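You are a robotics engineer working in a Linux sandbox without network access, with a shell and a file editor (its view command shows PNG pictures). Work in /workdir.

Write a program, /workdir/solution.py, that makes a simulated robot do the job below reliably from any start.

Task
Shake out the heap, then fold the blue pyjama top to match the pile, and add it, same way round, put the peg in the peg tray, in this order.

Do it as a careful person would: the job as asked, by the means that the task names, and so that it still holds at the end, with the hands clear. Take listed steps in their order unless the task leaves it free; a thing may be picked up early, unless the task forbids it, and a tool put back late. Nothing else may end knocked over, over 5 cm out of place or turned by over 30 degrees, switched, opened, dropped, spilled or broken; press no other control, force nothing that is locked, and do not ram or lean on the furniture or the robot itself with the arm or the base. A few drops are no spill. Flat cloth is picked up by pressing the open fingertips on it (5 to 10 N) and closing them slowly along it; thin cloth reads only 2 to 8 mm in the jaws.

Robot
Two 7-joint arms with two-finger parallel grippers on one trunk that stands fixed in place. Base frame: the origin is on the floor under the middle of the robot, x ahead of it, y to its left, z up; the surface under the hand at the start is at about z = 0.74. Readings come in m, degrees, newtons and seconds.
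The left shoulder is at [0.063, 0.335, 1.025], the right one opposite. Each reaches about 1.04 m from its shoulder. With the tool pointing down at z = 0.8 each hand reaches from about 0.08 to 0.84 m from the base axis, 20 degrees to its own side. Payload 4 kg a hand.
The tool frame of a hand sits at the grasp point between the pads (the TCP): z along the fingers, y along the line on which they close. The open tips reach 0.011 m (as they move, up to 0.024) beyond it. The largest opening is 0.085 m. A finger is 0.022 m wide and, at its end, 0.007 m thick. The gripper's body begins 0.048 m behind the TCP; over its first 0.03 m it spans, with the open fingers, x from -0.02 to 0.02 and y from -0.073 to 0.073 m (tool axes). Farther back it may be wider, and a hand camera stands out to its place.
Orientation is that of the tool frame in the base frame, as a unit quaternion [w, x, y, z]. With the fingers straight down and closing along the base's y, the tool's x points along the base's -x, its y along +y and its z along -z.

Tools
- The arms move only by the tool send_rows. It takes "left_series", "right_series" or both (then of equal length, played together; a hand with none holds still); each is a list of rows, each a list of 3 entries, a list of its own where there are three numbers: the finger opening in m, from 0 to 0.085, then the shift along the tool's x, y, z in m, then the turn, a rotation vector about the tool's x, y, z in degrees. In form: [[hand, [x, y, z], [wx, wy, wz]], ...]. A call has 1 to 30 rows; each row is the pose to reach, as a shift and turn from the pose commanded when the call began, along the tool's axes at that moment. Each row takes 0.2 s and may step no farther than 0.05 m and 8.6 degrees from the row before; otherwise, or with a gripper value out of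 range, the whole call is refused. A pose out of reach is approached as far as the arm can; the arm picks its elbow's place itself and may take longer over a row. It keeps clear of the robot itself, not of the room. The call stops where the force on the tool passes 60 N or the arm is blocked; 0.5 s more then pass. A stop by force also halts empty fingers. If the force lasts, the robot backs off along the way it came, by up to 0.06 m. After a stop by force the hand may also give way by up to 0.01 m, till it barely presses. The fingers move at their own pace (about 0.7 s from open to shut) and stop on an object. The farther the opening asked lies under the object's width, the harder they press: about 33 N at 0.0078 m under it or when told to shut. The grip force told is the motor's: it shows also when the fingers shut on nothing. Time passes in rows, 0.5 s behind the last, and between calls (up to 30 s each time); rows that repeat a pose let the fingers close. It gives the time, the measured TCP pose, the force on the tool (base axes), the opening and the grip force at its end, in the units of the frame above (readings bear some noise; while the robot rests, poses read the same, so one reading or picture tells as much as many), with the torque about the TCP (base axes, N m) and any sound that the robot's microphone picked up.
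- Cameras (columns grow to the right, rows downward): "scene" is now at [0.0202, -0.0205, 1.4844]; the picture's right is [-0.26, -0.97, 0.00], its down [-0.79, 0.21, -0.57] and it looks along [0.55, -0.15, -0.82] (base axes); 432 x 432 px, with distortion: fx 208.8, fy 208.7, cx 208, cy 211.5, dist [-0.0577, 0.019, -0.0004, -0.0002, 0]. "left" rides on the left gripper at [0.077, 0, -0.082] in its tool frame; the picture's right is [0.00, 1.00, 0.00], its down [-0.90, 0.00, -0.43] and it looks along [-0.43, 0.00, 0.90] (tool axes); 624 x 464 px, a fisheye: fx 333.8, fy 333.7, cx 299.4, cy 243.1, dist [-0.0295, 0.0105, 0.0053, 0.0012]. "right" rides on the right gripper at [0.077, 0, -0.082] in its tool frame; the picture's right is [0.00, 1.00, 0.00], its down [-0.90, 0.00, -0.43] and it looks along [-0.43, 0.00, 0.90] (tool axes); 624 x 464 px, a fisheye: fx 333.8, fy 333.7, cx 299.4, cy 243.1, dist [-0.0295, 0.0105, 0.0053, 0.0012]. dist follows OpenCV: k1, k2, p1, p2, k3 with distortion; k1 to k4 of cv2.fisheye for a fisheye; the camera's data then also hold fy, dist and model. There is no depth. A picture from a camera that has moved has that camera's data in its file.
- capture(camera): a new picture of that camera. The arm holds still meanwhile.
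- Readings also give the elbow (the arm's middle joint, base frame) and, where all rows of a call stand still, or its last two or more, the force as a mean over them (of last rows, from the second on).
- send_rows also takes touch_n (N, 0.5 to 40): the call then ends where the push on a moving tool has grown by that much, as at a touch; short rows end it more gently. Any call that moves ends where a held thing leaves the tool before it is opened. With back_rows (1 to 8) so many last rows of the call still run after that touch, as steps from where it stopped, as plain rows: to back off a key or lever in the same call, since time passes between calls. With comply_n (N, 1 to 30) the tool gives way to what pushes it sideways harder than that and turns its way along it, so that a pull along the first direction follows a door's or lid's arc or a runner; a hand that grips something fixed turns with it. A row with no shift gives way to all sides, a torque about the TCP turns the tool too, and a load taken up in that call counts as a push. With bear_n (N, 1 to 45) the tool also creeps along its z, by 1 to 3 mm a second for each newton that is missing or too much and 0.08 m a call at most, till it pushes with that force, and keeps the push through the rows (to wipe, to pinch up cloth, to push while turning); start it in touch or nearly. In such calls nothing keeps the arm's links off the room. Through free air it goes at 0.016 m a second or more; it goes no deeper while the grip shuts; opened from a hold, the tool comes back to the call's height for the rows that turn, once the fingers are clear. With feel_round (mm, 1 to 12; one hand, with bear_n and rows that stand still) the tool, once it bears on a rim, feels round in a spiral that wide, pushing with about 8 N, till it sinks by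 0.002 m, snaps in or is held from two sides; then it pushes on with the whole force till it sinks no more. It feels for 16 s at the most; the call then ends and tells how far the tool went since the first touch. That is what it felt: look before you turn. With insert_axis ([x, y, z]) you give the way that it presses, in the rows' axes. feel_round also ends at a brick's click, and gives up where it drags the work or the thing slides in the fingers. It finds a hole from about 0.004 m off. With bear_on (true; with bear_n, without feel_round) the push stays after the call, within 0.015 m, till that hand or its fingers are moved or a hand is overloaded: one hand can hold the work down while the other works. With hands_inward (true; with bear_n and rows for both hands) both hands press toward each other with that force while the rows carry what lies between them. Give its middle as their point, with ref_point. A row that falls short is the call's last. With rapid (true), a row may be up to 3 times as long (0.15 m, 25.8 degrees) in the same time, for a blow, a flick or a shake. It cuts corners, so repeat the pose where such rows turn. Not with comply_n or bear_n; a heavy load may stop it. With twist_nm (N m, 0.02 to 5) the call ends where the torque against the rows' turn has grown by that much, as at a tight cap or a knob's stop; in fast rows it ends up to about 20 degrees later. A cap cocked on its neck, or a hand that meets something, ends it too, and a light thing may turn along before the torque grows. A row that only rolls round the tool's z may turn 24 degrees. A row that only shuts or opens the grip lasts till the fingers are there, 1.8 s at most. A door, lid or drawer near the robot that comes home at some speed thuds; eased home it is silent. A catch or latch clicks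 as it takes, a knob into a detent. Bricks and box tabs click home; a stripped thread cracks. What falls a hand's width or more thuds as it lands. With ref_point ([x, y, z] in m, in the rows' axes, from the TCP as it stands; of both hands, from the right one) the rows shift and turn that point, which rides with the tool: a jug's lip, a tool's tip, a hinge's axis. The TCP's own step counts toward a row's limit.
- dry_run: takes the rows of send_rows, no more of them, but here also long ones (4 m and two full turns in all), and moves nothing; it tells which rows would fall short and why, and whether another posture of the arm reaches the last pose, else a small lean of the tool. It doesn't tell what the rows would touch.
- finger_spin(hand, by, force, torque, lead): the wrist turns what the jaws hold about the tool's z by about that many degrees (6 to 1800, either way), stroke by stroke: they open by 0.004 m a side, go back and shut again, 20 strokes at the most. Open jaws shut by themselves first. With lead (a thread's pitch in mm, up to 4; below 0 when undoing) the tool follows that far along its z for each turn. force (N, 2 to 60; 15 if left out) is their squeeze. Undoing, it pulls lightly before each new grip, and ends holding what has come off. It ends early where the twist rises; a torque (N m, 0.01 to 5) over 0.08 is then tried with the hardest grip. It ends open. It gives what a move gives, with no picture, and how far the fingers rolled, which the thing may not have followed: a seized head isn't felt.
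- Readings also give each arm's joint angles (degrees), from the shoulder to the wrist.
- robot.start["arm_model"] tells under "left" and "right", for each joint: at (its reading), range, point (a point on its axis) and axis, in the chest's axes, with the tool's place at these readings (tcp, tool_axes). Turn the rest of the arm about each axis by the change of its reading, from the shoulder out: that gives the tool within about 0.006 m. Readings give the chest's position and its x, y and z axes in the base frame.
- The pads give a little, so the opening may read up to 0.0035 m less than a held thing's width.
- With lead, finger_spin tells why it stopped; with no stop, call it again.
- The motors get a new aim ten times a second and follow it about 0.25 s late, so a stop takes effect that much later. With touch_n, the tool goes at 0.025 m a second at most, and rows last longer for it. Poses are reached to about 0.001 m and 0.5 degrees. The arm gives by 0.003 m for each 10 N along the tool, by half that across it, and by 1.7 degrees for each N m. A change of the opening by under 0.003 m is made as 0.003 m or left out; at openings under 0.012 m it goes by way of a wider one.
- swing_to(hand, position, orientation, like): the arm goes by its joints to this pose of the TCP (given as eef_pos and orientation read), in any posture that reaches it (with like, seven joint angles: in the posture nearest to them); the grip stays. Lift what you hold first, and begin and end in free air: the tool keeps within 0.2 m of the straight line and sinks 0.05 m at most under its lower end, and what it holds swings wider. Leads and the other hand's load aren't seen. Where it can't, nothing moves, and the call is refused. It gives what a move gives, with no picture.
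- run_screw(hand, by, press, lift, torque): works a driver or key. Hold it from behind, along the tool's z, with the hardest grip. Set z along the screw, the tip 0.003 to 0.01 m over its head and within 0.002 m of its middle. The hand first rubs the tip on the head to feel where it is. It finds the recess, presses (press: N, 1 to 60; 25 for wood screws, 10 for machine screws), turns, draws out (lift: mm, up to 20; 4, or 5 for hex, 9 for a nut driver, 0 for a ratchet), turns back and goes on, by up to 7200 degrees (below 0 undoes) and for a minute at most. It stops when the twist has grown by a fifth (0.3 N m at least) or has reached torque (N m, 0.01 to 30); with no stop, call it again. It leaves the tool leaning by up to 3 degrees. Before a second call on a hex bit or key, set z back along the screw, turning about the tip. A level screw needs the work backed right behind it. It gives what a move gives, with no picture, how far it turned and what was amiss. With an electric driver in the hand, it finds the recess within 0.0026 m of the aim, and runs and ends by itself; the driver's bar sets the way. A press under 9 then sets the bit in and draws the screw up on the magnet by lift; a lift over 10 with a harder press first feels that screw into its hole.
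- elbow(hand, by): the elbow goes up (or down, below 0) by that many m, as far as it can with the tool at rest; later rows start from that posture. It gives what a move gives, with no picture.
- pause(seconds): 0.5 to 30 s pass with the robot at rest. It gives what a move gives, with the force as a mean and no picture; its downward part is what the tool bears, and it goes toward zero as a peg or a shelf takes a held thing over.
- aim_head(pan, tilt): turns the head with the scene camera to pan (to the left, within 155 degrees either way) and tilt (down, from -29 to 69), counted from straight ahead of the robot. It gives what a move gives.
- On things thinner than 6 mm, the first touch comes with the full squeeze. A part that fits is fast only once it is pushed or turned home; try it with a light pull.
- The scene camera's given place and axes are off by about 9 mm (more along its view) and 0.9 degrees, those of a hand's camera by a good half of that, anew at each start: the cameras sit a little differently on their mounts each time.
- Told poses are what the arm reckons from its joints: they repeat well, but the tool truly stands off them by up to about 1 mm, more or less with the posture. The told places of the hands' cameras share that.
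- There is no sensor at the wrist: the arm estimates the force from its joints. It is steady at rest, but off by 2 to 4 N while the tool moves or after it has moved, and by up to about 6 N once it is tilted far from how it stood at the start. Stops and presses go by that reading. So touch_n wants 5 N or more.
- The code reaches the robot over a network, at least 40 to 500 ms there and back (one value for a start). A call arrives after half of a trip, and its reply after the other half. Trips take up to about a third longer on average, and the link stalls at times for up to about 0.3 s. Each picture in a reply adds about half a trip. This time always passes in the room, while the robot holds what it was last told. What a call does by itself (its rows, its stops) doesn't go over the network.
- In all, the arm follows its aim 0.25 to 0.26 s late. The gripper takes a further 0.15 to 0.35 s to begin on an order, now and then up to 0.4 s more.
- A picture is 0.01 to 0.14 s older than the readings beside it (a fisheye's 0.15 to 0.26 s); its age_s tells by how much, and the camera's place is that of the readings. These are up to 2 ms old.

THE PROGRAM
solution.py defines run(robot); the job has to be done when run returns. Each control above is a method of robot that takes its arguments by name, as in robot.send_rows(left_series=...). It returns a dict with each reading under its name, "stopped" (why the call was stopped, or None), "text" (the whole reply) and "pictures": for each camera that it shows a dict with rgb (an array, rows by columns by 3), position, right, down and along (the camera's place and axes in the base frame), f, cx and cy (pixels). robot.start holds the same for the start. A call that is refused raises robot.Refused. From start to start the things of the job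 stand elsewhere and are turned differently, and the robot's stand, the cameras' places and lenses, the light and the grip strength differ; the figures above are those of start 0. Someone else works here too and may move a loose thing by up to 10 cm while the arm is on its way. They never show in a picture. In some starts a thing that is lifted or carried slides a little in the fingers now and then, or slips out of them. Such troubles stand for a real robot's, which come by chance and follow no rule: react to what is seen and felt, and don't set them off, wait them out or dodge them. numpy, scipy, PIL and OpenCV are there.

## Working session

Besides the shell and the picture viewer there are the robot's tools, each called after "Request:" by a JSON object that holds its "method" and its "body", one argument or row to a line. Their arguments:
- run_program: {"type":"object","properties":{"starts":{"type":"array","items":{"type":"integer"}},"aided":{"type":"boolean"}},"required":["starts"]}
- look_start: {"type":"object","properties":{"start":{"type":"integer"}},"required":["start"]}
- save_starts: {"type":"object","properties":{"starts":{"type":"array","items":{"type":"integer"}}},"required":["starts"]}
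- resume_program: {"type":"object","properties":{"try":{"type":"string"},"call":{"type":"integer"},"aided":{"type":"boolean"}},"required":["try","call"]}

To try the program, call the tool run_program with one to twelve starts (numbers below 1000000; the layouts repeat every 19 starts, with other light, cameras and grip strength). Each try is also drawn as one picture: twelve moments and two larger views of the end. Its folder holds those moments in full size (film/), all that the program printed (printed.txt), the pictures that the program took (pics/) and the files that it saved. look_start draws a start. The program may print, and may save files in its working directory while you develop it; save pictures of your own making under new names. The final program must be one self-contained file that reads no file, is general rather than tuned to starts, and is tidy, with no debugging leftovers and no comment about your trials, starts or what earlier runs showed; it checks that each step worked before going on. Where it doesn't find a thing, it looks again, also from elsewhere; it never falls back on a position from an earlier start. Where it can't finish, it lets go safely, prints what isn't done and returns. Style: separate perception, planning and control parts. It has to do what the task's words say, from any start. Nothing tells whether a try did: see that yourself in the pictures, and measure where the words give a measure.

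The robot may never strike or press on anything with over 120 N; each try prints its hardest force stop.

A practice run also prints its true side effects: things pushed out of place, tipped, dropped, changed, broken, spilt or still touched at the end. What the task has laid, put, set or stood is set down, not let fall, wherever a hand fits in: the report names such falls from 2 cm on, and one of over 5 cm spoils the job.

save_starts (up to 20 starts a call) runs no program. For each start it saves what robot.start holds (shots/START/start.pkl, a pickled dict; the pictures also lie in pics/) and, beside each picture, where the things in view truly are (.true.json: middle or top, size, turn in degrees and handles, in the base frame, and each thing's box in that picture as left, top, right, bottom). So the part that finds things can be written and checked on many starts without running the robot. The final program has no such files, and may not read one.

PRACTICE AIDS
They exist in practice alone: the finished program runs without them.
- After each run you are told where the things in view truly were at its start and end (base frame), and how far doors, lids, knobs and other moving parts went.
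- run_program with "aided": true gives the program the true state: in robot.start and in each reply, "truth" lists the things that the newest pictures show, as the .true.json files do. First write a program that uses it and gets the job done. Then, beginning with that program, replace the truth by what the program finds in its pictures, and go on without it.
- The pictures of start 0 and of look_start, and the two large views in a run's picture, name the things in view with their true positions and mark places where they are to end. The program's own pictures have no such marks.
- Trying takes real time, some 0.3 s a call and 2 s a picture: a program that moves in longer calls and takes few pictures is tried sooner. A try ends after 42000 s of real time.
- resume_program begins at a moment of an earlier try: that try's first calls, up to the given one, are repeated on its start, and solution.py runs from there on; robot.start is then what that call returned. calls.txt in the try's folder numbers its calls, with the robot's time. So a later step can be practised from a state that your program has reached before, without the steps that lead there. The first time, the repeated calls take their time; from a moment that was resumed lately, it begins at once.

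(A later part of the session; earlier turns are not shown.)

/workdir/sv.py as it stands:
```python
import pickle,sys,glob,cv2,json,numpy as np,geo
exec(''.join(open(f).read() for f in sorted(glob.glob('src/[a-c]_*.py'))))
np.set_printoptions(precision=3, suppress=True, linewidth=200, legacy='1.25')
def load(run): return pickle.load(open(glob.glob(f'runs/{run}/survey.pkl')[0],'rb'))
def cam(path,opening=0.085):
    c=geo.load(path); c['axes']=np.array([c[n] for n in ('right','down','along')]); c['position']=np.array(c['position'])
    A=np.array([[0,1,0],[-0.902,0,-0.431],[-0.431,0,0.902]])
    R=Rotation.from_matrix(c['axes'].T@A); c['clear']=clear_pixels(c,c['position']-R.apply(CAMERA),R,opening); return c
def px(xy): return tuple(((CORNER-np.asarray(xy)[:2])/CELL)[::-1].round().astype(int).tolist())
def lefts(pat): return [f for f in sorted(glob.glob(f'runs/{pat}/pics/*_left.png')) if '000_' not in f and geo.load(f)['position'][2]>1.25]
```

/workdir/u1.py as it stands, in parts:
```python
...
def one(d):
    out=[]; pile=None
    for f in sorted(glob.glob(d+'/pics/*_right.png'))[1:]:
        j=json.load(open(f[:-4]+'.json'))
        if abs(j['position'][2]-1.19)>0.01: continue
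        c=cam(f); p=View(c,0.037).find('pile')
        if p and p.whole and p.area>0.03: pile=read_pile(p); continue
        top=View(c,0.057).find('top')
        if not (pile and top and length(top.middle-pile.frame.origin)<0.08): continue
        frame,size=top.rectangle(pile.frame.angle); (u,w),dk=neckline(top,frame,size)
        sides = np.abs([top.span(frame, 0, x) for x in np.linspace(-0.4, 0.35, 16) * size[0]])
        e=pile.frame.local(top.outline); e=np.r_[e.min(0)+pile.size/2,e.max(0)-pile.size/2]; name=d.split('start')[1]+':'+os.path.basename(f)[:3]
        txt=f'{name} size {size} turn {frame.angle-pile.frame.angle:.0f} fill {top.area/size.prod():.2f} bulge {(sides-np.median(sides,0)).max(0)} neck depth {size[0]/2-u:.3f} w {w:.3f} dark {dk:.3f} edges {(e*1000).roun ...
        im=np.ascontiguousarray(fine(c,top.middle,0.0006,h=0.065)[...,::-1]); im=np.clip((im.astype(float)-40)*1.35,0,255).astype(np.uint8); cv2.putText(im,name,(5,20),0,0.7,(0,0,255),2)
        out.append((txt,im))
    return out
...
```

```bash
cd /workdir && sed -i 's/1.19)>0.01/1.19)>0.028/' u1.py && time python3 u1.py 038
```

```text
101:275 size [0.232 0.188] turn -2 fill 0.87 bulge [0.005 0.004] neck depth 0.043 w -0.004 dark 0.052 edges [ 7  0  8 -1] pleat False neat True FINAL
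102:187 size [0.227 0.189] turn 1 fill 0.89 bulge [0.009 0.003] neck depth 0.047 w 0.006 dark 0.050 edges [ 5 -3  7  0] pleat False neat True FINAL
103:208 size [0.226 0.194] turn -4 fill 0.87 bulge [0.009 0.007] neck depth 0.055 w -0.006 dark 0.047 edges [  0 -15   3  -5] pleat False neat True FINAL
104:249 size [0.23  0.198] turn -0 fill 0.91 bulge [0.004 0.004] neck depth 0.041 w -0.006 dark 0.059 edges [ 1 -7  3  4] pleat False neat True FINAL
105:511 size [0.224 0.181] turn -7 fill 0.90 bulge [0.003 0.007] neck depth 0.045 w -0.020 dark 0.056 edges [  5 -14   2 -11] pleat True neat False FINAL
106:253 size [0.222 0.176] turn 4 fill 0.86 bulge [0.012 0.002] neck depth 0.051 w 0.010 dark 0.053 edges [-6  8 -2 -3] pleat True neat False FINAL
107:798 size [0.235 0.196] turn 0 fill 0.89 bulge [0.007 0.006] neck depth 0.055 w 0.008 dark 0.058 edges [ 1 -6  4 -1] pleat False neat True FINAL
108:825 size [0.235 0.188] turn 1 fill 0.91 bulge [0.002 0.002] neck depth 0.061 w 0.018 dark 0.050 edges [ 9  0 15  4] pleat False neat False FINAL
109:220 size [0.235 0.18 ] turn -5 fill 0.91 bulge [0.003 0.002] neck depth 0.053 w -0.004 dark 0.052 edges [ 0 -8 12 -6] pleat True neat False 
109:435 size [0.219 0.18 ] turn -1 fill 0.89 bulge [0.001 0.005] neck depth 0.077 w -0.002 dark 0.047 edges [ -3   8 -15   1] pleat False neat True FINAL
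110:239 size [0.216 0.187] turn -1 fill 0.90 bulge [0.007 0.002] neck depth 0.051 w 0.010 dark 0.040 edges [ 6 -5 -1 -2] pleat False neat True FINAL
111:203 size [0.226 0.199] turn 2 fill 0.89 bulge [0.005 0.001] neck depth 0.053 w -0.002 dark 0.061 edges [-5 -3 -4  9] pleat False neat True FINAL
real	0m6.187s
user	0m9.954s
sys	0m1.081s
```

```bash
cd /workdir && sed -n 1,480p solution.py
```

```text
"""Shake out the blue pyjama top, fold it, add it to the pile, then put the peg in its tray.

The top is lifted, shaken and dragged out on the table until its hem shows. Held by the hem it is
laid flat on its front, collar toward the robot. Both sides are folded in and the hem is folded up
to the collar. Carrying the packet by its fold turns it over, so it reaches the pile front up.

Lengths are in m, angles in degrees; a height is counted from the table top.
"""
from collections import namedtuple
from contextlib import suppress
from itertools import product

import cv2
import numpy as np
from scipy import ndimage, optimize
from scipy.spatial import cKDTree
from scipy.spatial.transform import Rotation

HANDS = ('left', 'right')
SIDE = {'left': 1, 'right': -1}
TABLE_Z = 0.74
UP = np.array([0.0, 0.0, 1.0])
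OPEN = 0.085
TIP = 0.024                                # the nearly shut fingertips reach this far beyond the TCP
EDGE_PINCH = 0.028, 0.009                  # jaw opening, and distance inside the cloth's edge, to take just that edge
DEEP_PINCH = 0.034, 0.016                  # the same, to take all the layers of a folded edge
FOLD_PINCH = 0.049, 0.014                  # the same, to take all the layers at the packet's fold
TUCK = 0.019, -0.003                       # how far inside the pile's width a side is folded, at the hem and at the sleeve
CAMERA = np.array([0.077, 0.0, -0.082])    # a hand camera's place in the tool frame

# Tolerances of a neat packet: for its size and edges against the pile's, for what sticks out, and for the place of its collar.
OFF_PILE, STICKING_OUT, OFF_MIDDLE = 0.025, 0.015, 0.02

# The cut of half a pyjama top lying flat: u runs from the hem to the collar, w across.
CORNERS = {'hem': (0.0, 0.155), 'cuff': (0.325, 0.24), 'shoulder': (0.395, 0.138)}
CUT = {'hem': [(0.0, 0.0), CORNERS['hem']],
       'side': [CORNERS['hem'], (0.1, 0.159), (0.26, 0.161)],
       'armpit': [(0.265, 0.161), (0.25, 0.19)],
       'cuff': [(0.25, 0.19), CORNERS['cuff']],
       'sleeve': [CORNERS['cuff'], CORNERS['shoulder']],
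       'shoulder': [CORNERS['shoulder'], (0.443, 0.055)],
       'collar': [(0.443, 0.055), (0.432, 0.028), (0.43, 0.0)]}
FLAT_AREA = 0.144


class Failed(Exception):
    """A step did not work; the text says what went wrong."""


def unit(degrees):
    return np.array([np.cos(np.radians(degrees)), np.sin(np.radians(degrees))])


def heading(vector):
    return np.degrees(np.arctan2(vector[1], vector[0]))


def wrapped(degrees, period=360):
    return (degrees + period / 2) % period - period / 2


def length(vectors):
    return np.linalg.norm(vectors, axis=-1)


def above(xy, height):
    return np.r_[xy, TABLE_Z + height]


def spaced(line, step):
    """Points at even steps along a polyline."""
    line = np.asarray(line, float)
    way = np.r_[0, np.cumsum(length(np.diff(line, axis=0)))]
    stops = np.linspace(0, way[-1], int(way[-1] / step) + 1)
    return np.stack([np.interp(stops, way, column) for column in line.T], 1)


class Frame:
    """An origin on the table with axes u and w; u points along angle, w to the left of it."""

    def __init__(self, x, y, angle):
        self.origin, self.angle = np.array([x, y]), angle
        self.axes = np.array([unit(angle), unit(angle + 90)])

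    def world(self, uw):
        return self.origin + np.asarray(uw) @ self.axes

    def local(self, xy):
        return (np.asarray(xy) - self.origin) @ self.axes.T


# ------------------------------------------------------------------------------------ perception

CELL, GRID, CORNER = 0.002, (500, 750), np.array([1.05, 0.7])
GRID_XY = CORNER - np.indices(GRID).transpose(1, 2, 0) * CELL

# What a thing looks like: a test on its red and blue (see View), its least and largest area, its outline's height.
Looks = namedtuple('Looks', 'test least most height')
LOOKS = {'top': Looks(lambda red, blue: (blue - red > 0.42) & (blue > -0.28 * red), 0.006, 0.3, 0.004),
         'pile': Looks(lambda red, blue: (blue < -0.22) & (red < -0.25 * blue) & (red > -0.3), 0.015, 0.1, 0.04),
         'board': Looks(lambda red, blue: (red > 0.04) & (red > -0.38 * blue), 0.015, 0.1, 0.008),
         'peg': Looks(lambda red, blue: (red > 0.35) & (blue > -0.2), 0.0002, 0.003, 0.012),
         'tray': Looks(lambda red, blue: (red < -0.6) & (np.abs(blue) < -0.28 * red), 0.002, 0.03, 0.03),
         'print': Looks(lambda red, blue: (blue < -0.07) & (blue + red < -0.14) & (red < 0.06), 0.00016, 0.005, 0.004)}

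Pile = namedtuple('Pile', 'frame size height patch')    # u points to the collar


def sample(grid, xy):
    """Values of a table map at points of the base frame."""
    cells = np.moveaxis((CORNER - np.asarray(xy)) / CELL, -1, 0)
    values = ndimage.map_coordinates(grid, cells.reshape(2, -1), float, order=1, mode='nearest')
    return values.reshape(cells.shape[1:])


def distance_to(mask):
    return cv2.distanceTransform((~mask).astype(np.uint8), cv2.DIST_L2, cv2.DIST_MASK_PRECISE).clip(0, 1000) * CELL


def project(camera, points):
    """Pixels at which a fisheye camera shows points."""
    x, y, z = np.moveaxis((points - camera['position']) @ camera['axes'].T, -1, 0)
    radius = np.hypot(x, y) + 1e-9
    angle = np.arctan2(radius, z)
    scale = angle * (1 + sum(k * angle ** (2 * n + 2) for n, k in enumerate(camera['dist']))) / radius
    return np.stack([camera['f'] * x * scale + camera['cx'], camera['fy'] * y * scale + camera['cy']], -1)


def clear_pixels(camera, position, rotation, opening):
    """The part of a hand camera's picture that the lens covers and the gripper leaves free."""
    clear = np.zeros(camera['rgb'].shape[:2], np.uint8)
    cv2.circle(clear, (round(camera['cx']), round(camera['cy'])), round(camera['f']), 1, -1)
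    clear[:3] = clear[-3:] = clear[:, :3] = clear[:, -3:] = 0
    finger = (-0.016, 0.016), (opening / 2 - 0.006, opening / 2 + 0.014), (-0.035, 0.028 - 0.14 * opening)
    linkage = (-0.02, 0.022), (opening / 4, 0.08), (-0.06, -0.018)
    body = (-0.03, 0.03), (0.0, 0.04), (-0.07, -0.04)
    for (xs, ys, zs), side in product((finger, linkage, body), (1, -1)):
        pixels = project(camera, position + rotation.apply(list(product(xs, side * np.linspace(*ys, 4), zs))))
        cv2.fillConvexPoly(clear, cv2.convexHull(pixels.astype(np.int32)), 0)
    return clear


def remounted(camera, error):
    """The camera's data with a shift and a turn along its own axes put right."""
    return {**camera, 'position': camera['position'] + error[:3] @ camera['axes'],
            'axes': Rotation.from_rotvec(error[3:]).as_matrix() @ camera['axes']}


class View:
    """A picture redrawn as a map of the level plane at a height."""

    def __init__(self, camera, height):
        self.camera, self.height = camera, height
        pixels = project(camera, np.dstack([GRID_XY, np.full(GRID, TABLE_Z + height)])).astype(np.float32)
        self.rgb = cv2.remap(camera['rgb'], pixels, None, cv2.INTER_LINEAR)
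        self.seen = cv2.remap(camera['clear'], pixels, None, cv2.INTER_NEAREST) > 0
        red, green, blue = np.log(cv2.GaussianBlur(self.rgb.astype(np.float32), (0, 0), 0.8) + 4).transpose(2, 0, 1)
        red, blue = red - green, blue - green
        table = self.seen & (np.abs(red - 0.07) < 0.2) & (np.abs(blue + 0.1) < 0.22)
        table &= (length(GRID_XY - camera['position'][:2]) < 0.45) & (self.rgb.max(2) < 250)
        if table.sum() < 500:
            raise Failed('the camera does not show the table')
        table &= green >= np.percentile(green[table], 60)
        # Brightness and colour as log ratios to the table top, which cancels the light's cast.
        self.light, self.red, self.blue = (c - np.median(c[table]) for c in (green, red, blue))

    def colour(self, name):
        mask = LOOKS[name].test(self.red, self.blue) & self.seen & (self.light > -2.3)
        gap = 9 if name == 'peg' else 3    # the peg's spring parts its colour in two
        return cv2.morphologyEx(cv2.medianBlur(mask.astype(np.uint8), 3), cv2.MORPH_CLOSE, np.ones((gap, gap))) > 0

    def pile_mask(self):
        """Sunlight bleaches parts of the pile and of its board, so both are grown from their colours till they meet."""
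        pile, board = (distance_to(~self.colour(name)) > 0.005 for name in ('pile', 'board'))
        seeds = np.where(pile, 1, 2 * (board | (distance_to(pile) > 0.15))).astype(np.int32)
        relief = np.dstack([200 + 100 * self.light, 100 + 400 * self.red, 200 + 50 * self.blue]).clip(0, 255).astype(np.uint8)
        pile = (cv2.watershed(relief, seeds) == 1) & self.seen
        return pile & (distance_to(distance_to(~pile) > 0.03) < 0.037)

    def find(self, name):
        """The largest patch that looks like the thing, or None."""
        mask = self.pile_mask() if name == 'pile' else self.colour(name)
        contours = cv2.findContours(mask.astype(np.uint8), cv2.RETR_EXTERNAL, cv2.CHAIN_APPROX_NONE)[0]
        contours = [c for c in contours if LOOKS[name].least < cv2.contourArea(c) * CELL ** 2 < LOOKS[name].most]
        return Patch(self, max(contours, key=cv2.contourArea)) if contours else None

    def still_shows(self, name, patch):
        """Whether a thing lies where an earlier view had it, as far as this view reaches."""
        now = self.colour(name)
        return now.sum() > 0.2 * len(patch.points) and (patch.distance[now] < 0.007).mean() > 0.9

    def table_edge(self):
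        """Points along the near edge of the table; none if it does not show."""
        usable = distance_to(~self.seen) > 0.01
        drop = -np.gradient(cv2.GaussianBlur(np.exp(self.light), (0, 0), 1.5), axis=0) * usable
        share = (ndimage.maximum_filter1d(drop, 7, axis=0) > 0.03).sum(1) / np.maximum(usable.sum(1), 120)
        if share[:-16].max() <= 0.7:
            return np.zeros((0, 2))
        first = np.argmax(share > 0.7)
        band = drop[first:first + 14]
        columns = np.flatnonzero(band.max(0) > 0.03)
        rows = first + band.argmax(0)[columns]
        before, peak, after = (drop[rows + k, columns] for k in (-1, 0, 1))
        rows = rows + np.clip(0.5 * (before - after) / (before - 2 * peak + after - 1e-9), -1, 1)
        points = CORNER - np.c_[rows, columns] * CELL
        return points[np.abs(points[:, 0] - np.median(points[:, 0])) < 0.004]

    def sharp_outlines(self):
        """The long, crisp outlines of things other than the top; shadows are softer, but for short ones that start at it."""
        slope = np.hypot(*np.gradient(cv2.GaussianBlur(self.light, (0, 0), 1.0)))
        from_top = distance_to(self.colour('top'))
        crisp = (slope - cv2.GaussianBlur(slope, (0, 0), 4) > 0.012) & (distance_to(~self.seen) > 0.01) & (from_top > 0.06)
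        count, labels, boxes, _ = cv2.connectedComponentsWithStats(crisp.astype(np.uint8))
        least = np.where(ndimage.minimum(from_top, labels, np.arange(count)) < 0.085, 0.2, 0.07)
        return crisp & (length(boxes[:, 2:4]) * CELL > least)[labels]


class Patch:
    """The area that one thing covers in a view. Its outline runs anticlockwise in steps of CELL."""

    def __init__(self, view, contour):
        self.view = view
        self.mask = cv2.drawContours(np.zeros(GRID, np.uint8), [contour], -1, 1, -1) > 0
        line = ndimage.gaussian_filter1d(CORNER - contour[:, 0, ::-1] * CELL, 1.2, axis=0, mode='wrap')
        self.outline = spaced(np.vstack([line, line[:1]]), CELL)[:-1]
        self.points = GRID_XY[self.mask]
        self.middle = self.points.mean(0)
        self.area = len(self.points) * CELL ** 2
        self.distance = distance_to(self.mask) - distance_to(~self.mask)
        self.cut_off = GRID_XY[~view.seen & (self.distance < 0.005)]
        self.whole = not len(self.cut_off)

    def better_viewpoint(self):
        """The middle of the patch, reckoning with more of it where the view cuts it off."""
        middle = (self.outline.min(0) + self.outline.max(0)) / 2
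        return middle if self.whole else middle + 0.04 * unit(heading(self.cut_off.mean(0) - middle))

    def rectangle(self, angle=None):
        """Frame and size of the smallest rectangle round the patch; u lies nearest to angle, or along the long side."""
        middle, size, turned = cv2.minAreaRect(self.outline.astype(np.float32))
        angle = turned + 90 * (size[1] > size[0]) if angle is None else angle + wrapped(turned - angle, 90)
        frame = Frame(*middle, angle)
        return frame, np.ptp(frame.local(self.outline), axis=0) + CELL

    def span(self, frame, axis, at):
        """Least and greatest other coordinate of the patch where its u (axis 0) or w (axis 1) has a value."""
        local = frame.local(self.points)
        across = local[np.abs(local[:, axis] - at) < 0.007, 1 - axis]
        if not len(across):
            raise Failed('the top does not lie as it should')
        return np.array([across.min(), across.max()])

    def nearest(self, xy):
        return self.outline[length(self.outline - xy).argmin()]

    def inside(self, xy, radius):
        """Middle of the part of the patch that lies round a point of its outline."""
        return self.points[length(self.points - xy) < radius].mean(0)

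    def tips(self, widest):
        """Indices of the outline's outward corners that are sharper than widest."""
        back, ahead = (np.roll(self.outline, k, 0) - self.outline for k in (15, -15))
        angles = ndimage.gaussian_filter1d((heading(back.T) - heading(ahead.T)) % 360, 1, mode='wrap')
        return np.flatnonzero((angles == ndimage.minimum_filter1d(angles, 17, mode='wrap')) & (angles < widest))

    def stitched(self):
        """For each point of the outline, whether a dark line of stitches runs just inside it."""
        inward = unit(heading((np.roll(self.outline, -6, 0) - np.roll(self.outline, 6, 0)).T) + 90).T
        light = sample(self.view.light, self.outline[:, None] + inward[:, None] * np.arange(0.005, 0.028, 0.001)[:, None])
        light = ndimage.uniform_filter1d(light, 15, axis=0, mode='wrap')
        return (np.minimum(light[:, :-10], light[:, 10:]) - light[:, 5:-5]).max(1) > 0.03

    def shows_print(self):
        """Whether the yellow moon on the top's front shows."""
        within = distance_to(self.distance > 0.04) > 0.052
        return (self.view.colour('print') & within).sum() * CELL ** 2 > LOOKS['print'].least


def mount_error(cameras, name):
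    """How a hand camera truly sits on its mount.

    All pictures must agree on the table's edge, and the last two, taken from one point half a turn
    apart, also on the middle of a thing.
    """
    def seen_anew(camera, error, xy, height):
        rays = (np.c_[xy, np.full(len(xy), TABLE_Z + height)] - camera['position']) @ camera['axes'].T
        camera = remounted(camera, error)
        rays = rays @ camera['axes']
        return (camera['position'] + rays * (TABLE_Z + height - camera['position'][2]) / rays[:, 2:])[:, :2]

    def misfits(error):
        parts = [error / [0.005, 0.005, 0.01, 0.007, 0.007, 0.005]]
        if edges:
            x = np.concatenate([seen_anew(camera, error, points, 0)[:, 0] for camera, points in edges])
            parts.append((x - x.mean()) / 0.002)
        if all(patch and patch.whole for patch in pair):
            first, second = (seen_anew(p.view.camera, error, p.middle[None], p.view.height)[0] for p in pair)
            parts.append((first - second) / 0.0005)
        return np.concatenate(parts)

    edges = [(camera, View(camera, 0).table_edge()) for camera in cameras]
    edges = [(camera, points[::len(points) // 12]) for camera, points in edges if len(points) > 50]
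    pair = [View(camera, LOOKS[name].height).find(name) for camera in cameras[-2:]]
    return optimize.least_squares(misfits, np.zeros(6), x_scale=0.01, loss='soft_l1').x


def outline_height(first, second):
    """The height at which two views from different places agree on the middle of a thing."""
    slopes = [(p.view.camera['position'][:2] - p.middle) / (p.view.camera['position'][2] - TABLE_Z - p.view.height)
              for p in (first, second)]
    closing = slopes[0] - slopes[1]
    return first.view.height + (second.middle - first.middle) @ closing / (closing @ closing)


def read_pile(patch):
    """The pile's rectangle; its collar is at the end with the darker seams."""
    frame, size = patch.rectangle()
    seams = np.abs(patch.view.light - cv2.GaussianBlur(patch.view.light, (0, 0), 3))
    spots = np.array(list(product(np.linspace(0.2, 0.38, 20), np.linspace(-0.25, 0.25, 30)))) * size
    ahead, behind = (sample(seams, frame.world(spots * end)).mean() for end in (1, -1))
    frame = Frame(*frame.origin, wrapped(frame.angle + 180 * (behind > ahead)))
    return Pile(frame, size + 0.004, patch.view.height + 0.012, patch)    # its edges are rounded


class Lie:
    """How the top lies: its cut is put over it where most of their outlines, and the stitches along them, agree."""

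    def __init__(self, top):
        self.top = top
        cut, along, seams = [], [], []
        for (name, line), side in product(CUT.items(), (1, -1)):
            points = spaced(line, 0.009) @ (1, 1j * side)    # points and turns of the plane as complex numbers
            cut += list((points[1:] + points[:-1]) / 2)
            along += list(-side * np.diff(points) / abs(np.diff(points)))
            seams += [name in ('hem', 'cuff', 'collar')] * (len(points) - 1)
        cut, along, seams = np.array(cut), np.array(along), np.array(seams)
        outline = top.outline @ (1, 1j)
        ahead = np.exp(1j * np.angle(np.roll(outline, -5) - np.roll(outline, 5)))
        turns = ahead[::7, None] / along[::2]
        origins, turns = (outline[::7, None] - turns * cut[::2]).reshape(-1, 1), turns.reshape(-1, 1)

        gaps, near = self.nearest(outline, origins + turns * cut)
        agreement = np.exp(-(gaps / 0.012) ** 2) * np.maximum(0, (turns * along / ahead[near]).real) ** 4
        agreement *= np.where(top.stitched()[near], np.where(seams, 2, 0.3), np.where(seams, 0.5, 1))
        local = (outline[::7] - origins) / turns
        gaps, near = self.nearest(cut, local)
        beyond = np.clip(gaps / 0.04 - 0.4, 0, 1) * (((local - cut[near]) / along[near]).imag < 0)
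        best = np.argmax(agreement.sum(1) - 1.5 * beyond.sum(1))
        self.frame = Frame(origins[best, 0].real, origins[best, 0].imag, np.degrees(np.angle(turns[best, 0])))

    @staticmethod
    def nearest(points, queries):
        return cKDTree(np.c_[points.real, points.imag]).query(np.stack([queries.real, queries.imag], -1))

    def corner(self, name, side):
        """The outline's point nearest to where a corner of the cut belongs, and how far from there it is."""
        place = self.frame.world(np.multiply(CORNERS[name], (1, side)))
        return self.top.nearest(place), length(self.top.nearest(place) - place)

    def shows(self, name, side, within):
        """The share of an edge of the cut that lies on the outline."""
        return (np.abs(sample(self.top.distance, self.frame.world(spaced(CUT[name], 0.01) * (1, side)))) < within).mean()


def collar_middle(top, body):
    """The point between the two tips of the collar of a top that lies flat."""
    u, w = body.local(top.outline).T
    return np.mean([top.outline[np.argmax((u + 0.3 * side * w) * (np.abs(side * w - 0.05) < 0.03))] for side in (1, -1)], 0)


def fit_body(top, guess, folded=0):
    """Fit the cut closely, but for the sleeves and a side that is folded in. Gives its frame and how well its worst part fits."""
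    def gaps(pose, points):
        shear, stretch = pose[3:]
        return sample(top.distance, Frame(*pose[:3]).world(points @ [[1 + stretch, 0], [shear, 1]]))

    lines = CUT['hem'], CUT['side'], CUT['shoulder'] + CUT['collar']
    parts = [spaced(line, step) * (1, side) for line, step in zip(lines, (0.01, 0.012, 0.004)) for side in (1, -1)]
    parts = [part[part[:, 1] * folded < 0.07] for part in parts]
    start, units, points = np.r_[guess.origin, guess.angle, 0, 0], np.array([0.01, 0.01, 3, 0.03, 0.02]), np.vstack(parts)
    pose = start + units * optimize.least_squares(lambda change: np.r_[gaps(start + units * change, points), 0.005 * change[3:]],
                                                  np.zeros(5), loss='soft_l1', f_scale=0.005).x
    fit = min((np.abs(gaps(pose, part)) < 0.015).mean() for part in parts if len(part)) * (pose[4] > -0.07)
    return Frame(*pose[:2], heading(collar_middle(top, Frame(*pose[:3])) - pose[:2])), fit


def outer_tips(top):
    """Corners of the outline, those that stick out most first."""
    tips = top.outline[top.tips(120)]
    return sorted(tips if len(tips) else top.outline, key=lambda tip: -length(tip - top.middle))


def neckline(top, frame, size):
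    """Where on a packet the curved seam of the collar has its lowest point (u, w), and how dark it is."""
    darkness = cv2.GaussianBlur(top.view.light, (0, 0), 3) - top.view.light
    across = np.linspace(-0.05, 0.05, 31)
    seam = np.c_[0.07 - np.sqrt(0.07 ** 2 - across ** 2), across]
    places = np.array(list(product(size[0] / 2 - np.arange(0.035, 0.11, 0.002), np.arange(-0.04, 0.041, 0.002))))
    scores = sample(darkness * (top.distance < -0.008), frame.world(places[:, None] + seam)).clip(-0.1, 0.1).mean(1)
    return places[scores.argmax()], scores.max()


def has_pleat(top, frame, size):
    """Whether a step in brightness runs across the lower half of a packet."""
    slope = np.tensordot(unit(frame.angle), np.gradient(cv2.GaussianBlur(top.view.light, (0, 0), 0.8)), 1)
    plain = (top.distance < -0.012) & (distance_to(~top.view.colour('top')) > 0.007)
    u, w, slant = np.array(list(product(np.arange(-size[0] / 2, 0, CELL), (-0.03, 0, 0.03), np.linspace(-0.2, 0.2, 5)))).T[..., None]
    across = np.linspace(-0.045, 0.045, 31)
    lines = frame.world(np.stack([u + slant * across, w + across], -1))
    return np.abs(sample(slope * plain, lines).clip(-0.08, 0.08).mean(1)).max() > 0.025


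def is_square(top, angle, wanted, leeway):
    """Whether a packet has straight edges and the size that is wanted; leeway is the share of the tolerances that it may use."""
    frame, size = top.rectangle(angle)
    sides = np.abs([top.span(frame, 0, u) for u in np.linspace(-0.4, 0.35, 16) * size[0]])
    sticking_out = (sides - np.median(sides, 0)).max()
    return np.abs(size - wanted).max() < leeway * OFF_PILE and sticking_out < leeway * STICKING_OUT and top.area > 0.84 * size.prod()


def is_neat(top, pile, leeway):
    """Whether the packet covers the pile, is smooth and square and shows its front, with the collar in the middle of its end."""
    bare = top.view.colour('pile') & (top.distance > 0.025) & (pile.patch.distance < 0.1)
    if bare.sum() * CELL ** 2 > 0.0002:
        return False
    frame, size = top.rectangle(pile.frame.angle)
    (u, w), darkness = neckline(top, frame, size)
    collar_shows = darkness > 0.025 and abs(w) < leeway * OFF_MIDDLE and u > size[0] / 2 - 0.088
    return collar_shows and top.shows_print() and is_square(top, frame.angle, pile.size, leeway) and not has_pleat(top, frame, size)


# -------------------------------------------------------------------------------------- planning

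# Where a hand's fingertips go: its pinch, then the points it carries to, with the turn about the vertical at each.
# The jaws close along heading closing, give or take play. A rigid load keeps the lean that it was taken with.
# Over the way's last four legs the fingers are tilted by the rotation vector tilt.
Way = namedtuple('Way', 'points turns closing play rigid tilt', defaults=[False, np.zeros(3)])
# The tool's poses for a way (first over the pinch, last over the end) and the posture to begin in.
Route = namedtuple('Route', 'poses posture')
# What the top is taken by, and the points of its outline there; for the hem and the shoulders, the left hand's first.
Hold = namedtuple('Hold', 'kind points')


def fingers_down(yaw, lean=0.0):
    """Tool rotation(s): the jaws close along heading yaw + 90 and lean about that line."""
    yaw, lean = np.broadcast_arrays(yaw, lean)
    return Rotation.from_euler('ZY', np.stack([yaw, 180 + lean], -1), degrees=True)


def fingertips(pose):
    return pose[0] + TIP * pose[1].apply(UP)


def camera_pose(xy, height, yaw, pitch=0.0):
    """Tool pose that holds the hand camera over a point, with that point in the free part of the picture."""
    rotation = Rotation.from_euler('y', -pitch, degrees=True) * fingers_down(yaw, 11)
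    return above(xy, height) - rotation.apply(CAMERA), rotation


class Arm:
    """Kinematic model of one arm; every method works on a batch of postures."""

    RADII = np.array([0.05] * 3 + [0.07] + [0.05] * 4 + [0.055] + [0.045] * 3 + [0.03] * 2 + [0.02, 0.03, 0.04])
    TIP_BALL = 14
    COMFORT = np.array([30, 30, 30, 12, 40, 14, 25])    # joint margins below which a posture costs
    REACH = 0.3, 0.675                                  # easy distances of the wrist from the shoulder

    def __init__(self, start, hand):
        model = start['arm_model'][hand]
        chest, axes = np.array(start['chest position']), np.array(start['chest axes']).T
        self.side = SIDE[hand]
        self.rest = np.array(model['at'])
        self.low, self.high = np.array(model['range']).T
        self.low[3], self.high[3], self.low[5] = 18, self.high[3] + 4, -5    # no straight elbow or wrist
        self.points = np.array(model['point']) @ axes.T + chest
        self.axes = np.array(model['axis']) @ axes.T
        self.axes /= length(self.axes)[:, None]
        self.tcp = axes @ model['tcp'] + chest
        self.tool = axes @ np.array(model['tool_axes']).T
        self.shoulder = self.points[1]
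```

```bash
cd /workdir && sed -n 480,900p solution.py
```

```text
        self.shoulder = self.points[1]
        self.hand_length = length(self.tcp - self.points[5]) + TIP

    def forward(self, joints):
        """TCP, tool axes, joint places and joint axes."""
        turn, shift = np.tile(np.eye(3), (len(joints), 1, 1)), np.zeros((len(joints), 3))
        points, axes = [], []
        for angles, point, axis in zip(np.radians(joints - self.rest).T, self.points, self.axes):
            points.append(turn @ point + shift)
            axes.append(turn @ axis)
            turn = turn @ Rotation.from_rotvec(angles[:, None] * axis).as_matrix()
            shift = points[-1] - turn @ point
        return turn @ self.tcp + shift, turn @ self.tool, np.stack(points, 1), np.stack(axes, 1)

    def follow(self, joints, position, rotation, steps=2):
        """Postures that the arm takes when it goes to nearby poses with the least joint motion."""
        for _ in range(steps):
            tcp, tool, points, axes = self.forward(joints)
            error = np.hstack([position - tcp, 0.3 * (rotation * Rotation.from_matrix(tool).inv()).as_rotvec()])
            rates = np.concatenate([np.cross(axes, tcp[:, None] - points), 0.3 * axes], 2)
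            step = (rates @ np.linalg.solve(rates.transpose(0, 2, 1) @ rates + 2e-4 * np.eye(6), error[..., None]))[..., 0]
            joints = joints + np.degrees(step) / np.maximum(1, 2 * np.abs(step).max(1))[:, None]
        return joints

    def posture(self, position, rotation, swivel):
        """Elbow-up postures for poses, with the elbow swung outward by swivel degrees."""
        bearing = heading((position - self.shoulder).T)
        yaw = heading(rotation.apply([0, 1, 0]).T) - 90
        roll = -self.side * wrapped(yaw - bearing - 180)
        joints = np.tile([0.0, 30, 0, 85, 0, 65, 0], (len(position), 1))
        joints[:, 0], joints[:, 2], joints[:, 4] = -self.side * bearing - 0.9 * swivel, -1.1 * swivel, 0.6 * swivel
        joints[:, 6] = np.clip(roll - 0.3 * swivel, -160, 160)
        return self.follow(joints, position, rotation, 12)

    def balls(self, joints):
        """Middles of the balls (of RADII) that stand for the links, the gripper and its camera."""
        tcp, tool, points, _ = self.forward(joints)
        x, y, z = tool.transpose(2, 0, 1)
        shoulder, elbow, wrist = points[:, 1], points[:, 3], points[:, 5]
        return np.stack([shoulder + (elbow - shoulder) * t for t in (0.4, 0.6, 0.8, 1)]
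                        + [elbow + (wrist - elbow) * t for t in (0.2, 0.4, 0.6, 0.8, 1)]
                        + [tcp - z * back for back in (0.24, 0.17, 0.11)]
                        + [tcp - z * 0.06 + y * out for out in (-0.03, 0.03)]
                        + [tcp, tcp - z * 0.09 + x * 0.077, tcp - z * 0.17 + x * 0.05], 1)

    def within_reach(self, tip, rotation):
        """The rotations, leant to or from the shoulder as little as lets the fingertips reach a point."""
        leans = np.array(sorted(range(-39, 72, 3), key=abs))
        tilts = Rotation.from_rotvec(leans[:, None] * np.r_[unit(heading(tip - self.shoulder) - 90), 0], degrees=True)
        wrists = tip - self.hand_length * np.einsum('lij,nj->nli', tilts.as_matrix(), rotation.apply(UP))
        distances = length(wrists - self.shoulder)
        return tilts[np.abs(distances - distances.clip(*self.REACH)).argmin(1)] * rotation

    def vantage(self, xy, height, yaw=None, pitch=20):
        """A camera pose over a point, or as near to it as the arm easily reaches."""
        for share in np.arange(0, 0.8, 0.02):
            pose = camera_pose(xy + share * (self.shoulder[:2] - xy), height, 180 - 90 * self.side if yaw is None else yaw, pitch)
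            if length(pose[0] - pose[1].apply(UP) * (self.hand_length - TIP) - self.shoulder) < self.REACH[1]:
                break
        return pose


class Room:
    """What stands on the table, and the free lane in which the top is folded; its u runs from the table's edge away from the robot."""

    def __init__(self, edge, outlines, pile):
        def cost(lane):
            laid = [lane.world((hem, 0) - cut) for hem in (0.46, self.depth + 0.025)]
            crowding = (np.maximum(0, 0.045 - self.clearance(laid)) ** 4).mean() ** 0.25
            return crowding + 0.04 * abs(lane.world((0.25, 0))[1] - 0.03) + 0.0002 * abs(lane.angle)

        self.pile = pile
        self.others = distance_to(outlines & (GRID_XY[..., 0] > edge + 0.1) & (pile.patch.distance > 0.14))
        self.depth = max(0.7 - edge, 0.438)    # how far up the lane the hem is laid
        cut = np.vstack([spaced(line, 0.02) * (1, share) for line in CUT.values() for share in (-1, 0, 1)]).clip(-0.22, (1, 0.22))
        self.lane = min((Frame(edge + 0.1 * abs(unit(angle)[1]), y, angle)
                         for y, angle in product(np.arange(-0.1, 0.285, 0.01), range(-24, 25, 2))), key=cost)

    def clearance(self, xy):
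        """Distance from the board under the pile, and from the other things less the gripper's girth."""
        board = (np.abs(self.pile.frame.local(xy)) - self.pile.size / 2).max(-1) - 0.028
        return np.minimum(sample(self.others, xy) - 0.04, board)

    def support(self, xy):
        """Height of what cloth lies on at a point."""
        return self.pile.height if sample(self.pile.patch.distance, [xy])[0] < 0.012 else 0.0

    def spot(self, u):
        return self.lane.world((u, 0))

    def landing(self, u, widest):
        """Middle and gap for two hands that glide down the lane to u, as far apart as they freely can."""
        def cost(choice):
            w, gap = choice
            approach = self.lane.world(list(product(u + np.linspace(0, 0.1, 5), (w - gap / 2, w + gap / 2))))
            return abs(w) - 0.7 * gap + 5 * max(0, 0.02 - self.clearance(approach).min())

        w, gap = min(product(np.arange(-0.08, 0.085, 0.005), widest * np.linspace(1, 0.7, 16)), key=cost)
        return self.lane.world((u, w)), gap

    def turn_to_face(self, points):
        """The turn that sets two points across the lane, the first on the left."""
        return wrapped(self.lane.angle + 90 - heading(points[0] - points[1]))

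    def gaps(self, balls):
        """Free space round the balls of an arm; things of unknown height count as 0.1 tall."""
        heights = balls[..., 2] - TABLE_Z
        over_table = heights + (np.arange(len(Arm.RADII)) == Arm.TIP_BALL)
        return np.minimum.reduce([over_table, np.maximum(sample(self.others, balls[..., :2]) - 0.01, heights - 0.1),
                                  np.maximum(sample(self.pile.patch.distance, balls[..., :2]), heights - self.pile.height)]) - Arm.RADII


class Planner:
    """Chooses how the hands are held along their ways: clear of joint limits, the room and each other."""

    Option = namedtuple('Option', 'cost balls route')

    def __init__(self, arms, room):
        self.arms, self.room = arms, room

    def options(self, hand, way):
        """The cheapest routes for one hand."""
        arm = self.arms[hand]
        offsets = [yaw for yaw in range(0, 360, min(30, way.play // 2 or 30)) if abs(wrapped(yaw, 180)) <= way.play]
        leans = [(0, 1)] + list(product((-36, -24, -12, 12, 24, 36), (1,) if way.rigid else (1, 0)))
        offset, lean, kept, swivel = np.array([(o, *l, s) for o, l, s in product(offsets, leans, (0, 25, 50))], float).T
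        points = [way.points[0] + 0.17 * UP, *way.points, way.points[-1] + 0.17 * UP]
        poses = []
        for index, (point, turn) in enumerate(zip(points, [0, *way.turns, way.turns[-1]])):
            tilt = Rotation.from_rotvec(way.tilt * np.clip(1 + (index - len(way.points)) / 4, 0, 1), degrees=True)
            rotation = tilt * fingers_down(way.closing - 90 + offset + turn, lean * kept if index > 1 else lean)
            if index in (0, len(points) - 1) or (index > 1 and not way.rigid):
                rotation = arm.within_reach(point, rotation)
            lowest_edge = 0.011 * np.abs(rotation.apply([1, 0, 0])[:, 2:])
            poses.append((point - TIP * rotation.apply(UP) + lowest_edge * UP, rotation))
        postures = joints = arm.posture(*poses[0], swivel)
        strain, balls = 0, []
        for (start, first), (end, last) in zip(poses, poses[1:]):
            for t in (0.3, 0.65, 1):
                position = start + (end - start) * t
                joints = arm.follow(joints, position, first * Rotation.from_rotvec((first.inv() * last).as_rotvec() * t))
                balls.append(arm.balls(joints))
                margins = np.minimum(joints - arm.low, arm.high - joints)
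                strain = np.maximum(strain, (np.maximum(0, 1 - margins / arm.COMFORT) ** 2).sum(1)
                                    + 300 * np.maximum(0, length(balls[-1][:, arm.TIP_BALL] - position) - 0.002))
        balls = np.stack(balls, 1).astype(np.float32)
        gaps = np.min([self.room.gaps(balls[:, 1:] - np.diff(balls, axis=1) * back) for back in (0, 0.25, 0.5, 0.75)], (0, 2, 3))
        crowding = np.maximum(0, 0.6 - gaps / 0.025) ** 2 + 400 * np.maximum(0, -0.008 - gaps)
        askew = (wrapped(offset, 180) / max(way.play, 1)) ** 2
        costs = strain + crowding + swivel / 400 + (lean / 45) ** 2 + (1.5 * askew + (lean / 35) ** 4 if way.play < 90 else 0.1 * askew)
        return [self.Option(costs[i], balls[i], Route([(p[i], r[int(i)]) for p, r in poses], postures[i]))
                for i in np.argsort(costs)[:48]]

    def cheapest(self, ways):
        """Cost and routes for the ways of one hand or of both."""
        options = {hand: self.options(hand, way) for hand, way in ways.items()}
        best, routes = np.inf, None
        for choice in sorted(product(*options.values()), key=lambda choice: sum(option.cost for option in choice)):
            cost = sum(option.cost for option in choice)
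            if cost > best:
                break
            if len(choice) == 2:
                gap = (length(choice[0].balls[:, :, None] - choice[1].balls[:, None]) - Arm.RADII[:, None] - Arm.RADII).min()
                cost += 1.5 * max(0, 1 - gap / 0.05) ** 2
            if cost < best:
                best, routes = cost, {hand: option.route for hand, option in zip(options, choice)}
        return best, routes

    def routes(self, alternatives, limit=6):
        """Routes per hand for the cheapest of some sets of ways."""
        cost, routes = min(map(self.cheapest, alternatives), key=lambda plan: plan[0], default=(np.inf, None))
        if cost > limit:
            raise Failed('the arms cannot reach there')
        return routes


def ready_to_fold(planner, lie, least_fit):
    """The top's frame if it lies flat on its front in the lane, collar toward the robot and both sides in reach; else None."""
    room = planner.room
    body, fit = fit_body(lie.top, lie.frame)
    placed = abs(wrapped(body.angle - room.lane.angle - 180)) < 20 and length(room.lane.local(body.origin) - (room.depth, 0)) < 0.09
    if placed and min(fit, lie.top.area / FLAT_AREA) > least_fit and not lie.top.shows_print():
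        with suppress(Failed):
            for side in (1, -1):
                planner.routes(ways_to_fold_side(room, lie.top, body, side), limit=4.5)
            return body
    return None


def open_edges(room, lie):
    """The holds by an edge of the top whose both ends lie open, the most promising first.

    An edge that hung free lies flat, so each of them opens the next: a side, the shoulders, the hem.
    """
    if lie.top.area < 0.07:
        return []
    sides = (1, -1) if lie.top.shows_print() else (-1, 1)    # of the left and the right hand, to lay the top on its front
    (hems, hem_gaps), (shoulders, shoulder_gaps), (cuffs, cuff_gaps) = (
        zip(*(lie.corner(name, side) for side in sides)) for name in ('hem', 'shoulder', 'cuff'))
    hem_open = (lie.top.area > 0.09 and max(hem_gaps) < 0.052 and length(hems[0] - hems[1]) > 0.245
                and np.abs(sample(lie.top.distance, spaced(hems, 0.01))).max() < 0.025)
    by_hem = [Hold('hem', hems)] if hem_open else []
    by_shoulders = [Hold('shoulders', shoulders)] if max(shoulder_gaps) < 0.075 and length(shoulders[0] - shoulders[1]) > 0.2 else []
    by_side = [Hold('side', (hems[i], cuffs[i])) for i in np.argsort(np.add(hem_gaps, cuff_gaps))
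               if hem_gaps[i] < 0.04 and cuff_gaps[i] < 0.07 and lie.shows('side', sides[i], 0.02) > 0.6]
    if hem_open and abs(room.turn_to_face(hems)) > 125:
        return by_side + [Hold('hem', hems[::-1])] + by_shoulders
    return by_hem + (by_shoulders + by_side if max(shoulder_gaps) < 0.03 else by_side + by_shoulders)


def possible_holds(room, lie, done):
    """The holds to shake the top out by, best first; done lists the kinds that were used before."""
    top = lie.top
    if room.support(top.middle) and top.shows_print():    # a packet that is to be folded anew
        corners = room.pile.frame.world(room.pile.size * [(0.5, 0.45), (0.5, -0.45)])
        return [Hold('shoulders', [top.nearest(corner) for corner in corners])] + [Hold('tip', [tip]) for tip in outer_tips(top)]
    repeated = [kind for kind in done[-1:] if kind == 'side' or done[-2:] == [kind] * 2]
    holds = [hold for hold in open_edges(room, lie) if hold.kind not in repeated] if 'tip' in done[-12:] else []
    holds.sort(key=lambda hold: hold.kind == done[-1])    # what one hold left crumpled, another draws out
    near = top.outline[room.lane.local(top.outline)[:, 0].argmin()]
    reach = length(top.outline - near)
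    reach[top.tips(120)] += 0.04
    ends = near, top.outline[reach.argmax()]
    if done[-1:] == ['tip']:
        return holds + [Hold('ends', ends)] * bool(length(ends[0] - ends[1]) > 0.36) + [Hold('tip', ends[1:]), Hold('tip', ends[:1])]
    tips = outer_tips(top)
    if done[-1:] == ['ends']:    # go on with a corner that hung free
        tips.sort(key=lambda tip: -room.lane.local(tip)[0])
    return holds + [Hold('tip', [tip]) for tip in tips]


def pair_ways(grips, closing, play, stations, **manner):
    """Ways for two hands that hold cloth between them; a station is (middle, turn, gap, height)."""
    across = heading(grips['left'] - grips['right'])
    return {hand: Way([grips[hand]] + [above(middle + SIDE[hand] * gap / 2 * unit(across + turn), height)
                                       for middle, turn, gap, height in stations],
                      [0] + [station[1] for station in stations], closing, play, **manner) for hand in HANDS}


def narrowed(routes, gap):
    """The routes of both hands, drawn together wherever they are farther apart than a gap."""
    lines = [fingertips(left) - fingertips(right) for left, right in zip(routes['left'].poses, routes['right'].poses)]
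    return {hand: route._replace(poses=[(position - SIDE[hand] * line * max(0, 1 - gap / length(line)) / 2, rotation)
                                        for (position, rotation), line in zip(route.poses, lines)]) for hand, route in routes.items()}


def raising(room, grips, goal, gap):
    """Three stations that lift the cloth clear to a goal, where the hands are side by side."""
    middle, line = (grips['left'] + grips['right'])[:2] / 2, grips['left'] - grips['right']
    turn = room.turn_to_face([grips[hand] for hand in HANDS])
    return [(0.9 * middle + 0.1 * goal, 0.1 * turn, min(gap, length(line)), 0.19),
            (0.45 * middle + 0.55 * goal, 0.55 * turn, gap, 0.38), (goal, turn, gap, 0.5)]


def grip_at(room, xy, height):
    return above(xy, room.support(xy) + height)


def ways_by_one_tip(room, top, hold):
    """Lift the top by a tip and drag it out toward the robot."""
    grip = top.inside(hold.points[0], 0.045)
    hang = room.spot(0.28)
    points = [grip_at(room, grip, 0.012), above(0.7 * grip + 0.3 * hang, 0.27), above(hang, 0.57)]
    points += [above(room.spot(u), height) for u, height in ((0.56, 0.46), (0.4, 0.25), (0.08, 0.015))]
    return [{hand: Way(points, [0] * len(points), heading(grip - hold.points[0]), 90)} for hand in HANDS]


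def ways_by_two_points(room, top, hold):
    """Lift the top by two points, stretch it and lay it out toward the robot."""
    orders = [order for order in (hold.points, hold.points[::-1]) if abs(room.turn_to_face(order)) < 125]
    alternatives = []
    for order in orders[:1 if hold.kind == 'shoulders' else 2]:
        grips = {hand: grip_at(room, top.inside(point, 0.045), 0.008) for hand, point in zip(HANDS, order)}
        line = grips['left'] - grips['right']
        widest = 0.48 if hold.kind == 'ends' else min(length(line) + 0.07, 0.48)
        aside = 0.02 * room.lane.axes[1] * (1 if order is hold.points else -1) * (hold.kind == 'side')    # the collar lies beyond the cuff
        stations = raising(room, grips, room.spot(0.3), min(length(line), 0.4) - 0.015)
        hang, turn = stations[-1][:2]
        end, gap = room.landing(0.1, widest)
        stations += [(hang, turn, widest, 0.5), (room.spot(0.55) + aside, turn, widest, 0.39),
                     (room.spot(0.37) + aside, turn, widest, 0.23), (end, turn, gap, 0.013)]
        alternatives.append(pair_ways(grips, heading(line) + 90, 90, stations))
    return alternatives


def ways_by_hem(room, top, hold):
    """Lift the top by its hem and lay it down away from the robot."""
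    grips = {hand: grip_at(room, top.inside(point, 0.05), 0.005) for hand, point in zip(HANDS, hold.points)}
    line = grips['left'] - grips['right']
    gap = np.clip(0.255, length(line), length(line) + 0.026) + 0.004    # draws the wrinkles out of the hem
    stations = raising(room, grips, room.spot(room.depth - 0.42), gap)
    stations += [(room.spot(room.depth - back), stations[-1][1], gap, height)
                 for back, height in ((0.45, 0.44), (0.27, 0.31), (0.0, 0.012))]
    return [pair_ways(grips, heading(line) + 90, 60, stations)]


def plan_shake(planner, lie, done):
    """The best hold that the arms can reach, with their routes."""
    holds = possible_holds(planner.room, lie, done)
    for limit, hold in [*product((2.5, 4.5), (hold for hold in holds if hold.kind != 'tip')), *product((2.5, 6), holds)]:
        ways = {'tip': ways_by_one_tip, 'hem': ways_by_hem}.get(hold.kind, ways_by_two_points)
        with suppress(Failed):
            return hold.kind, planner.routes(ways(planner.room, lie.top, hold), limit)
    raise Failed('the arms cannot reach the top')


def tipping(direction, degrees):
    """The tilt that lets the fingertips trail a hand going in a direction, so that the edge they hold falls flat."""
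    return degrees * np.r_[unit(direction + 90), 0]


def fold_way(start, direction, travel, heights, play, tilt):
    """An arc from a pinch to a release."""
    points = [above(start + unit(direction) * travel * (1 - np.cos(t * np.pi)) / 2,
                    np.interp(t, (0, 1), heights) + 0.4 * travel * np.sin(t * np.pi)) for t in (0, 0.25, 0.5, 0.75, 1)]
    return Way(points, [0] * len(points), direction, play, tilt=tipping(direction, tilt))


def ways_to_fold_side(room, top, body, side):
    """Fold a side in at half the pile's width, by the hem's corner and the sleeve's tip."""
    inset = EDGE_PINCH[1]
    uw = body.local(top.points) * (1, side)
    outermost = uw[np.argmax(np.where(uw[:, 0] > 0.26, uw @ (0.3, 1), -1))]
    sleeve = uw[length(uw - outermost) < 0.04, 0].mean().clip(0.29, 0.35)
    ways = []
    for u, tuck, release, play in zip((0.028, sleeve), TUCK, (0.02, 0.028), (30, 60)):
        w = (side * top.span(body, 0, u)).max() - inset
        w -= np.clip(0.025 - room.clearance([body.world((u, side * w))])[0], 0, 0.04)
        travel = min(2 * (w - inset), w + 0.2) - room.pile.size[1] + 2 * tuck    # closing the jaws draws some cloth in
        if travel < 0.02:
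            raise Failed('the top is too narrow to fold')
        ways.append(fold_way(body.world((u, side * w)), body.angle - 90 * side, travel, (0.004, release), play, 43))
    return [dict(zip(HANDS, order)) for order in (ways, ways[::-1])]


def end_grips(top, frame, inward, sideways):
    """Places (u, w) near both corners of the end from which u runs, by the hand that is nearer."""
    start = frame.local(top.outline)[:, 0].min()
    across = top.span(frame, 0, start + 0.035) + (sideways, -sideways)
    hands = HANDS if abs(wrapped(frame.angle)) > 90 else HANDS[::-1]
    return {hand: np.array([top.span(frame, 1, w)[0] + inward, w]) for hand, w in zip(hands, across)}


def ways_to_fold_in_half(top, body):
    """Bring the hem up along the middle of the strip, to just short of the collar."""
    hem, chest = (body.world((u, top.span(body, 0, u).mean())) for u in (0.035, 0.33))
    strip = Frame(*hem, heading(chest - hem))
    grips = end_grips(top, strip, DEEP_PINCH[1], 0.019)
    crease = (np.mean([u for u, _ in grips.values()]) + strip.local(top.outline)[:, 0].max() - 0.053) / 2
    return [{hand: fold_way(strip.world(grip), strip.angle, 2 * (crease - grip[0]), (0.007, 0.03), 20, 12) for hand, grip in grips.items()}]


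def ways_to_pile(room, top, packet, size, aim):
    """Lift the packet by its fold, set its collar on the pile and lay the rest down front up, at aim in the pile's frame."""
    pile = room.pile
    grips = {hand: grip_at(room, packet.world(grip), 0.015) for hand, grip in end_grips(top, packet, FOLD_PINCH[1], 0.022).items()}
    middle, gap = (grips['left'] + grips['right'])[:2] / 2, length(grips['left'] - grips['right'])
    turn, hang, ahead = wrapped(pile.frame.angle - packet.angle, 180), size[0] - 0.038, unit(packet.angle)
    end = 0.028 - size[0] / 2
    stations = [(middle + 0.05 * ahead, 0, gap, room.support(middle) + 0.12), (middle + 0.12 * ahead, 0, gap, pile.height + hang + 0.065)]
    stations += [(pile.frame.world(aim + (u, 0)), turn, gap, pile.height + height) for u, height in
                 ((0.128, hang + 0.065), (0.105, hang - 0.005), (0.01, 0.62 * hang), (end + 0.028, 0.056), (end, 0.023))]
    return [pair_ways(grips, packet.angle, 0, stations, tilt=tipping(pile.frame.angle + 180, 30))]


def ways_for_peg(peg, tray):
    """Take the peg across its middle and bring it low over the tray's rim, to lie along the tray."""
    start, goal = peg.rectangle()[0], tray.rectangle()[0]
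    points = [above(start.origin, 0.003), above(start.origin, 0.075), above(goal.origin, 0.075), above(goal.origin, 0.003)]
    turn = wrapped(goal.angle - start.angle, 180)
    return [{hand: Way(points, [0, 0, by, by], start.angle + 90, 0, rigid=True)}
            for hand in HANDS for by in (turn, turn - np.copysign(180, turn))]


# --------------------------------------------------------------------------------------- control

class Hands:
    """Moves the hands through poses of the base frame and takes their cameras' pictures."""

    def __init__(self, robot):
        self.robot, self.reading = robot, robot.start
        self.arms = {hand: Arm(robot.start, hand) for hand in HANDS}
        self.aim = {hand: self.measured(hand) for hand in HANDS}
        self.opening = {hand: min(self.width(hand), OPEN) for hand in HANDS}
        self.mount_error = {hand: np.zeros(6) for hand in HANDS}

    def call(self, tool, **arguments):
        try:
            reply = getattr(self.robot, tool)(**arguments)
        except self.robot.Refused as refusal:
            raise Failed(f'{tool} was refused: {refusal}') from None
        self.reading = {**self.reading, **reply}
        return reply

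    def measured(self, hand):
        return (np.array(self.reading[hand + '_eef_pos']),
                Rotation.from_quat(np.roll(self.reading[hand + '_orientation'], -1)))

    def width(self, hand):
        return self.reading[hand + '_gripper_width']

    def holds(self, hand):
        return self.opening[hand] == 0 and 0.001 < self.width(hand) < 0.028

    def is_at(self, hand, pose, near=0.003, turned=1.0):
        position, rotation = self.measured(hand)
        return length(position - pose[0]) < near and np.degrees((rotation.inv() * pose[1]).magnitude()) < turned

    def picture(self, hand):
        camera = dict(self.call('capture', camera=hand)['pictures'][hand])
        camera['position'] = np.array(camera['position'])
        camera['axes'] = np.array([camera[name] for name in ('right', 'down', 'along')])
        camera['clear'] = clear_pixels(camera, *self.measured(hand), self.width(hand))
        return remounted(camera, self.mount_error[hand])

    def swing(self, hand, pose, posture=None):
        """Take an empty hand through free air to a pose."""
        position, rotation = pose
        if posture is None:
            if self.is_at(hand, pose):
                return
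```

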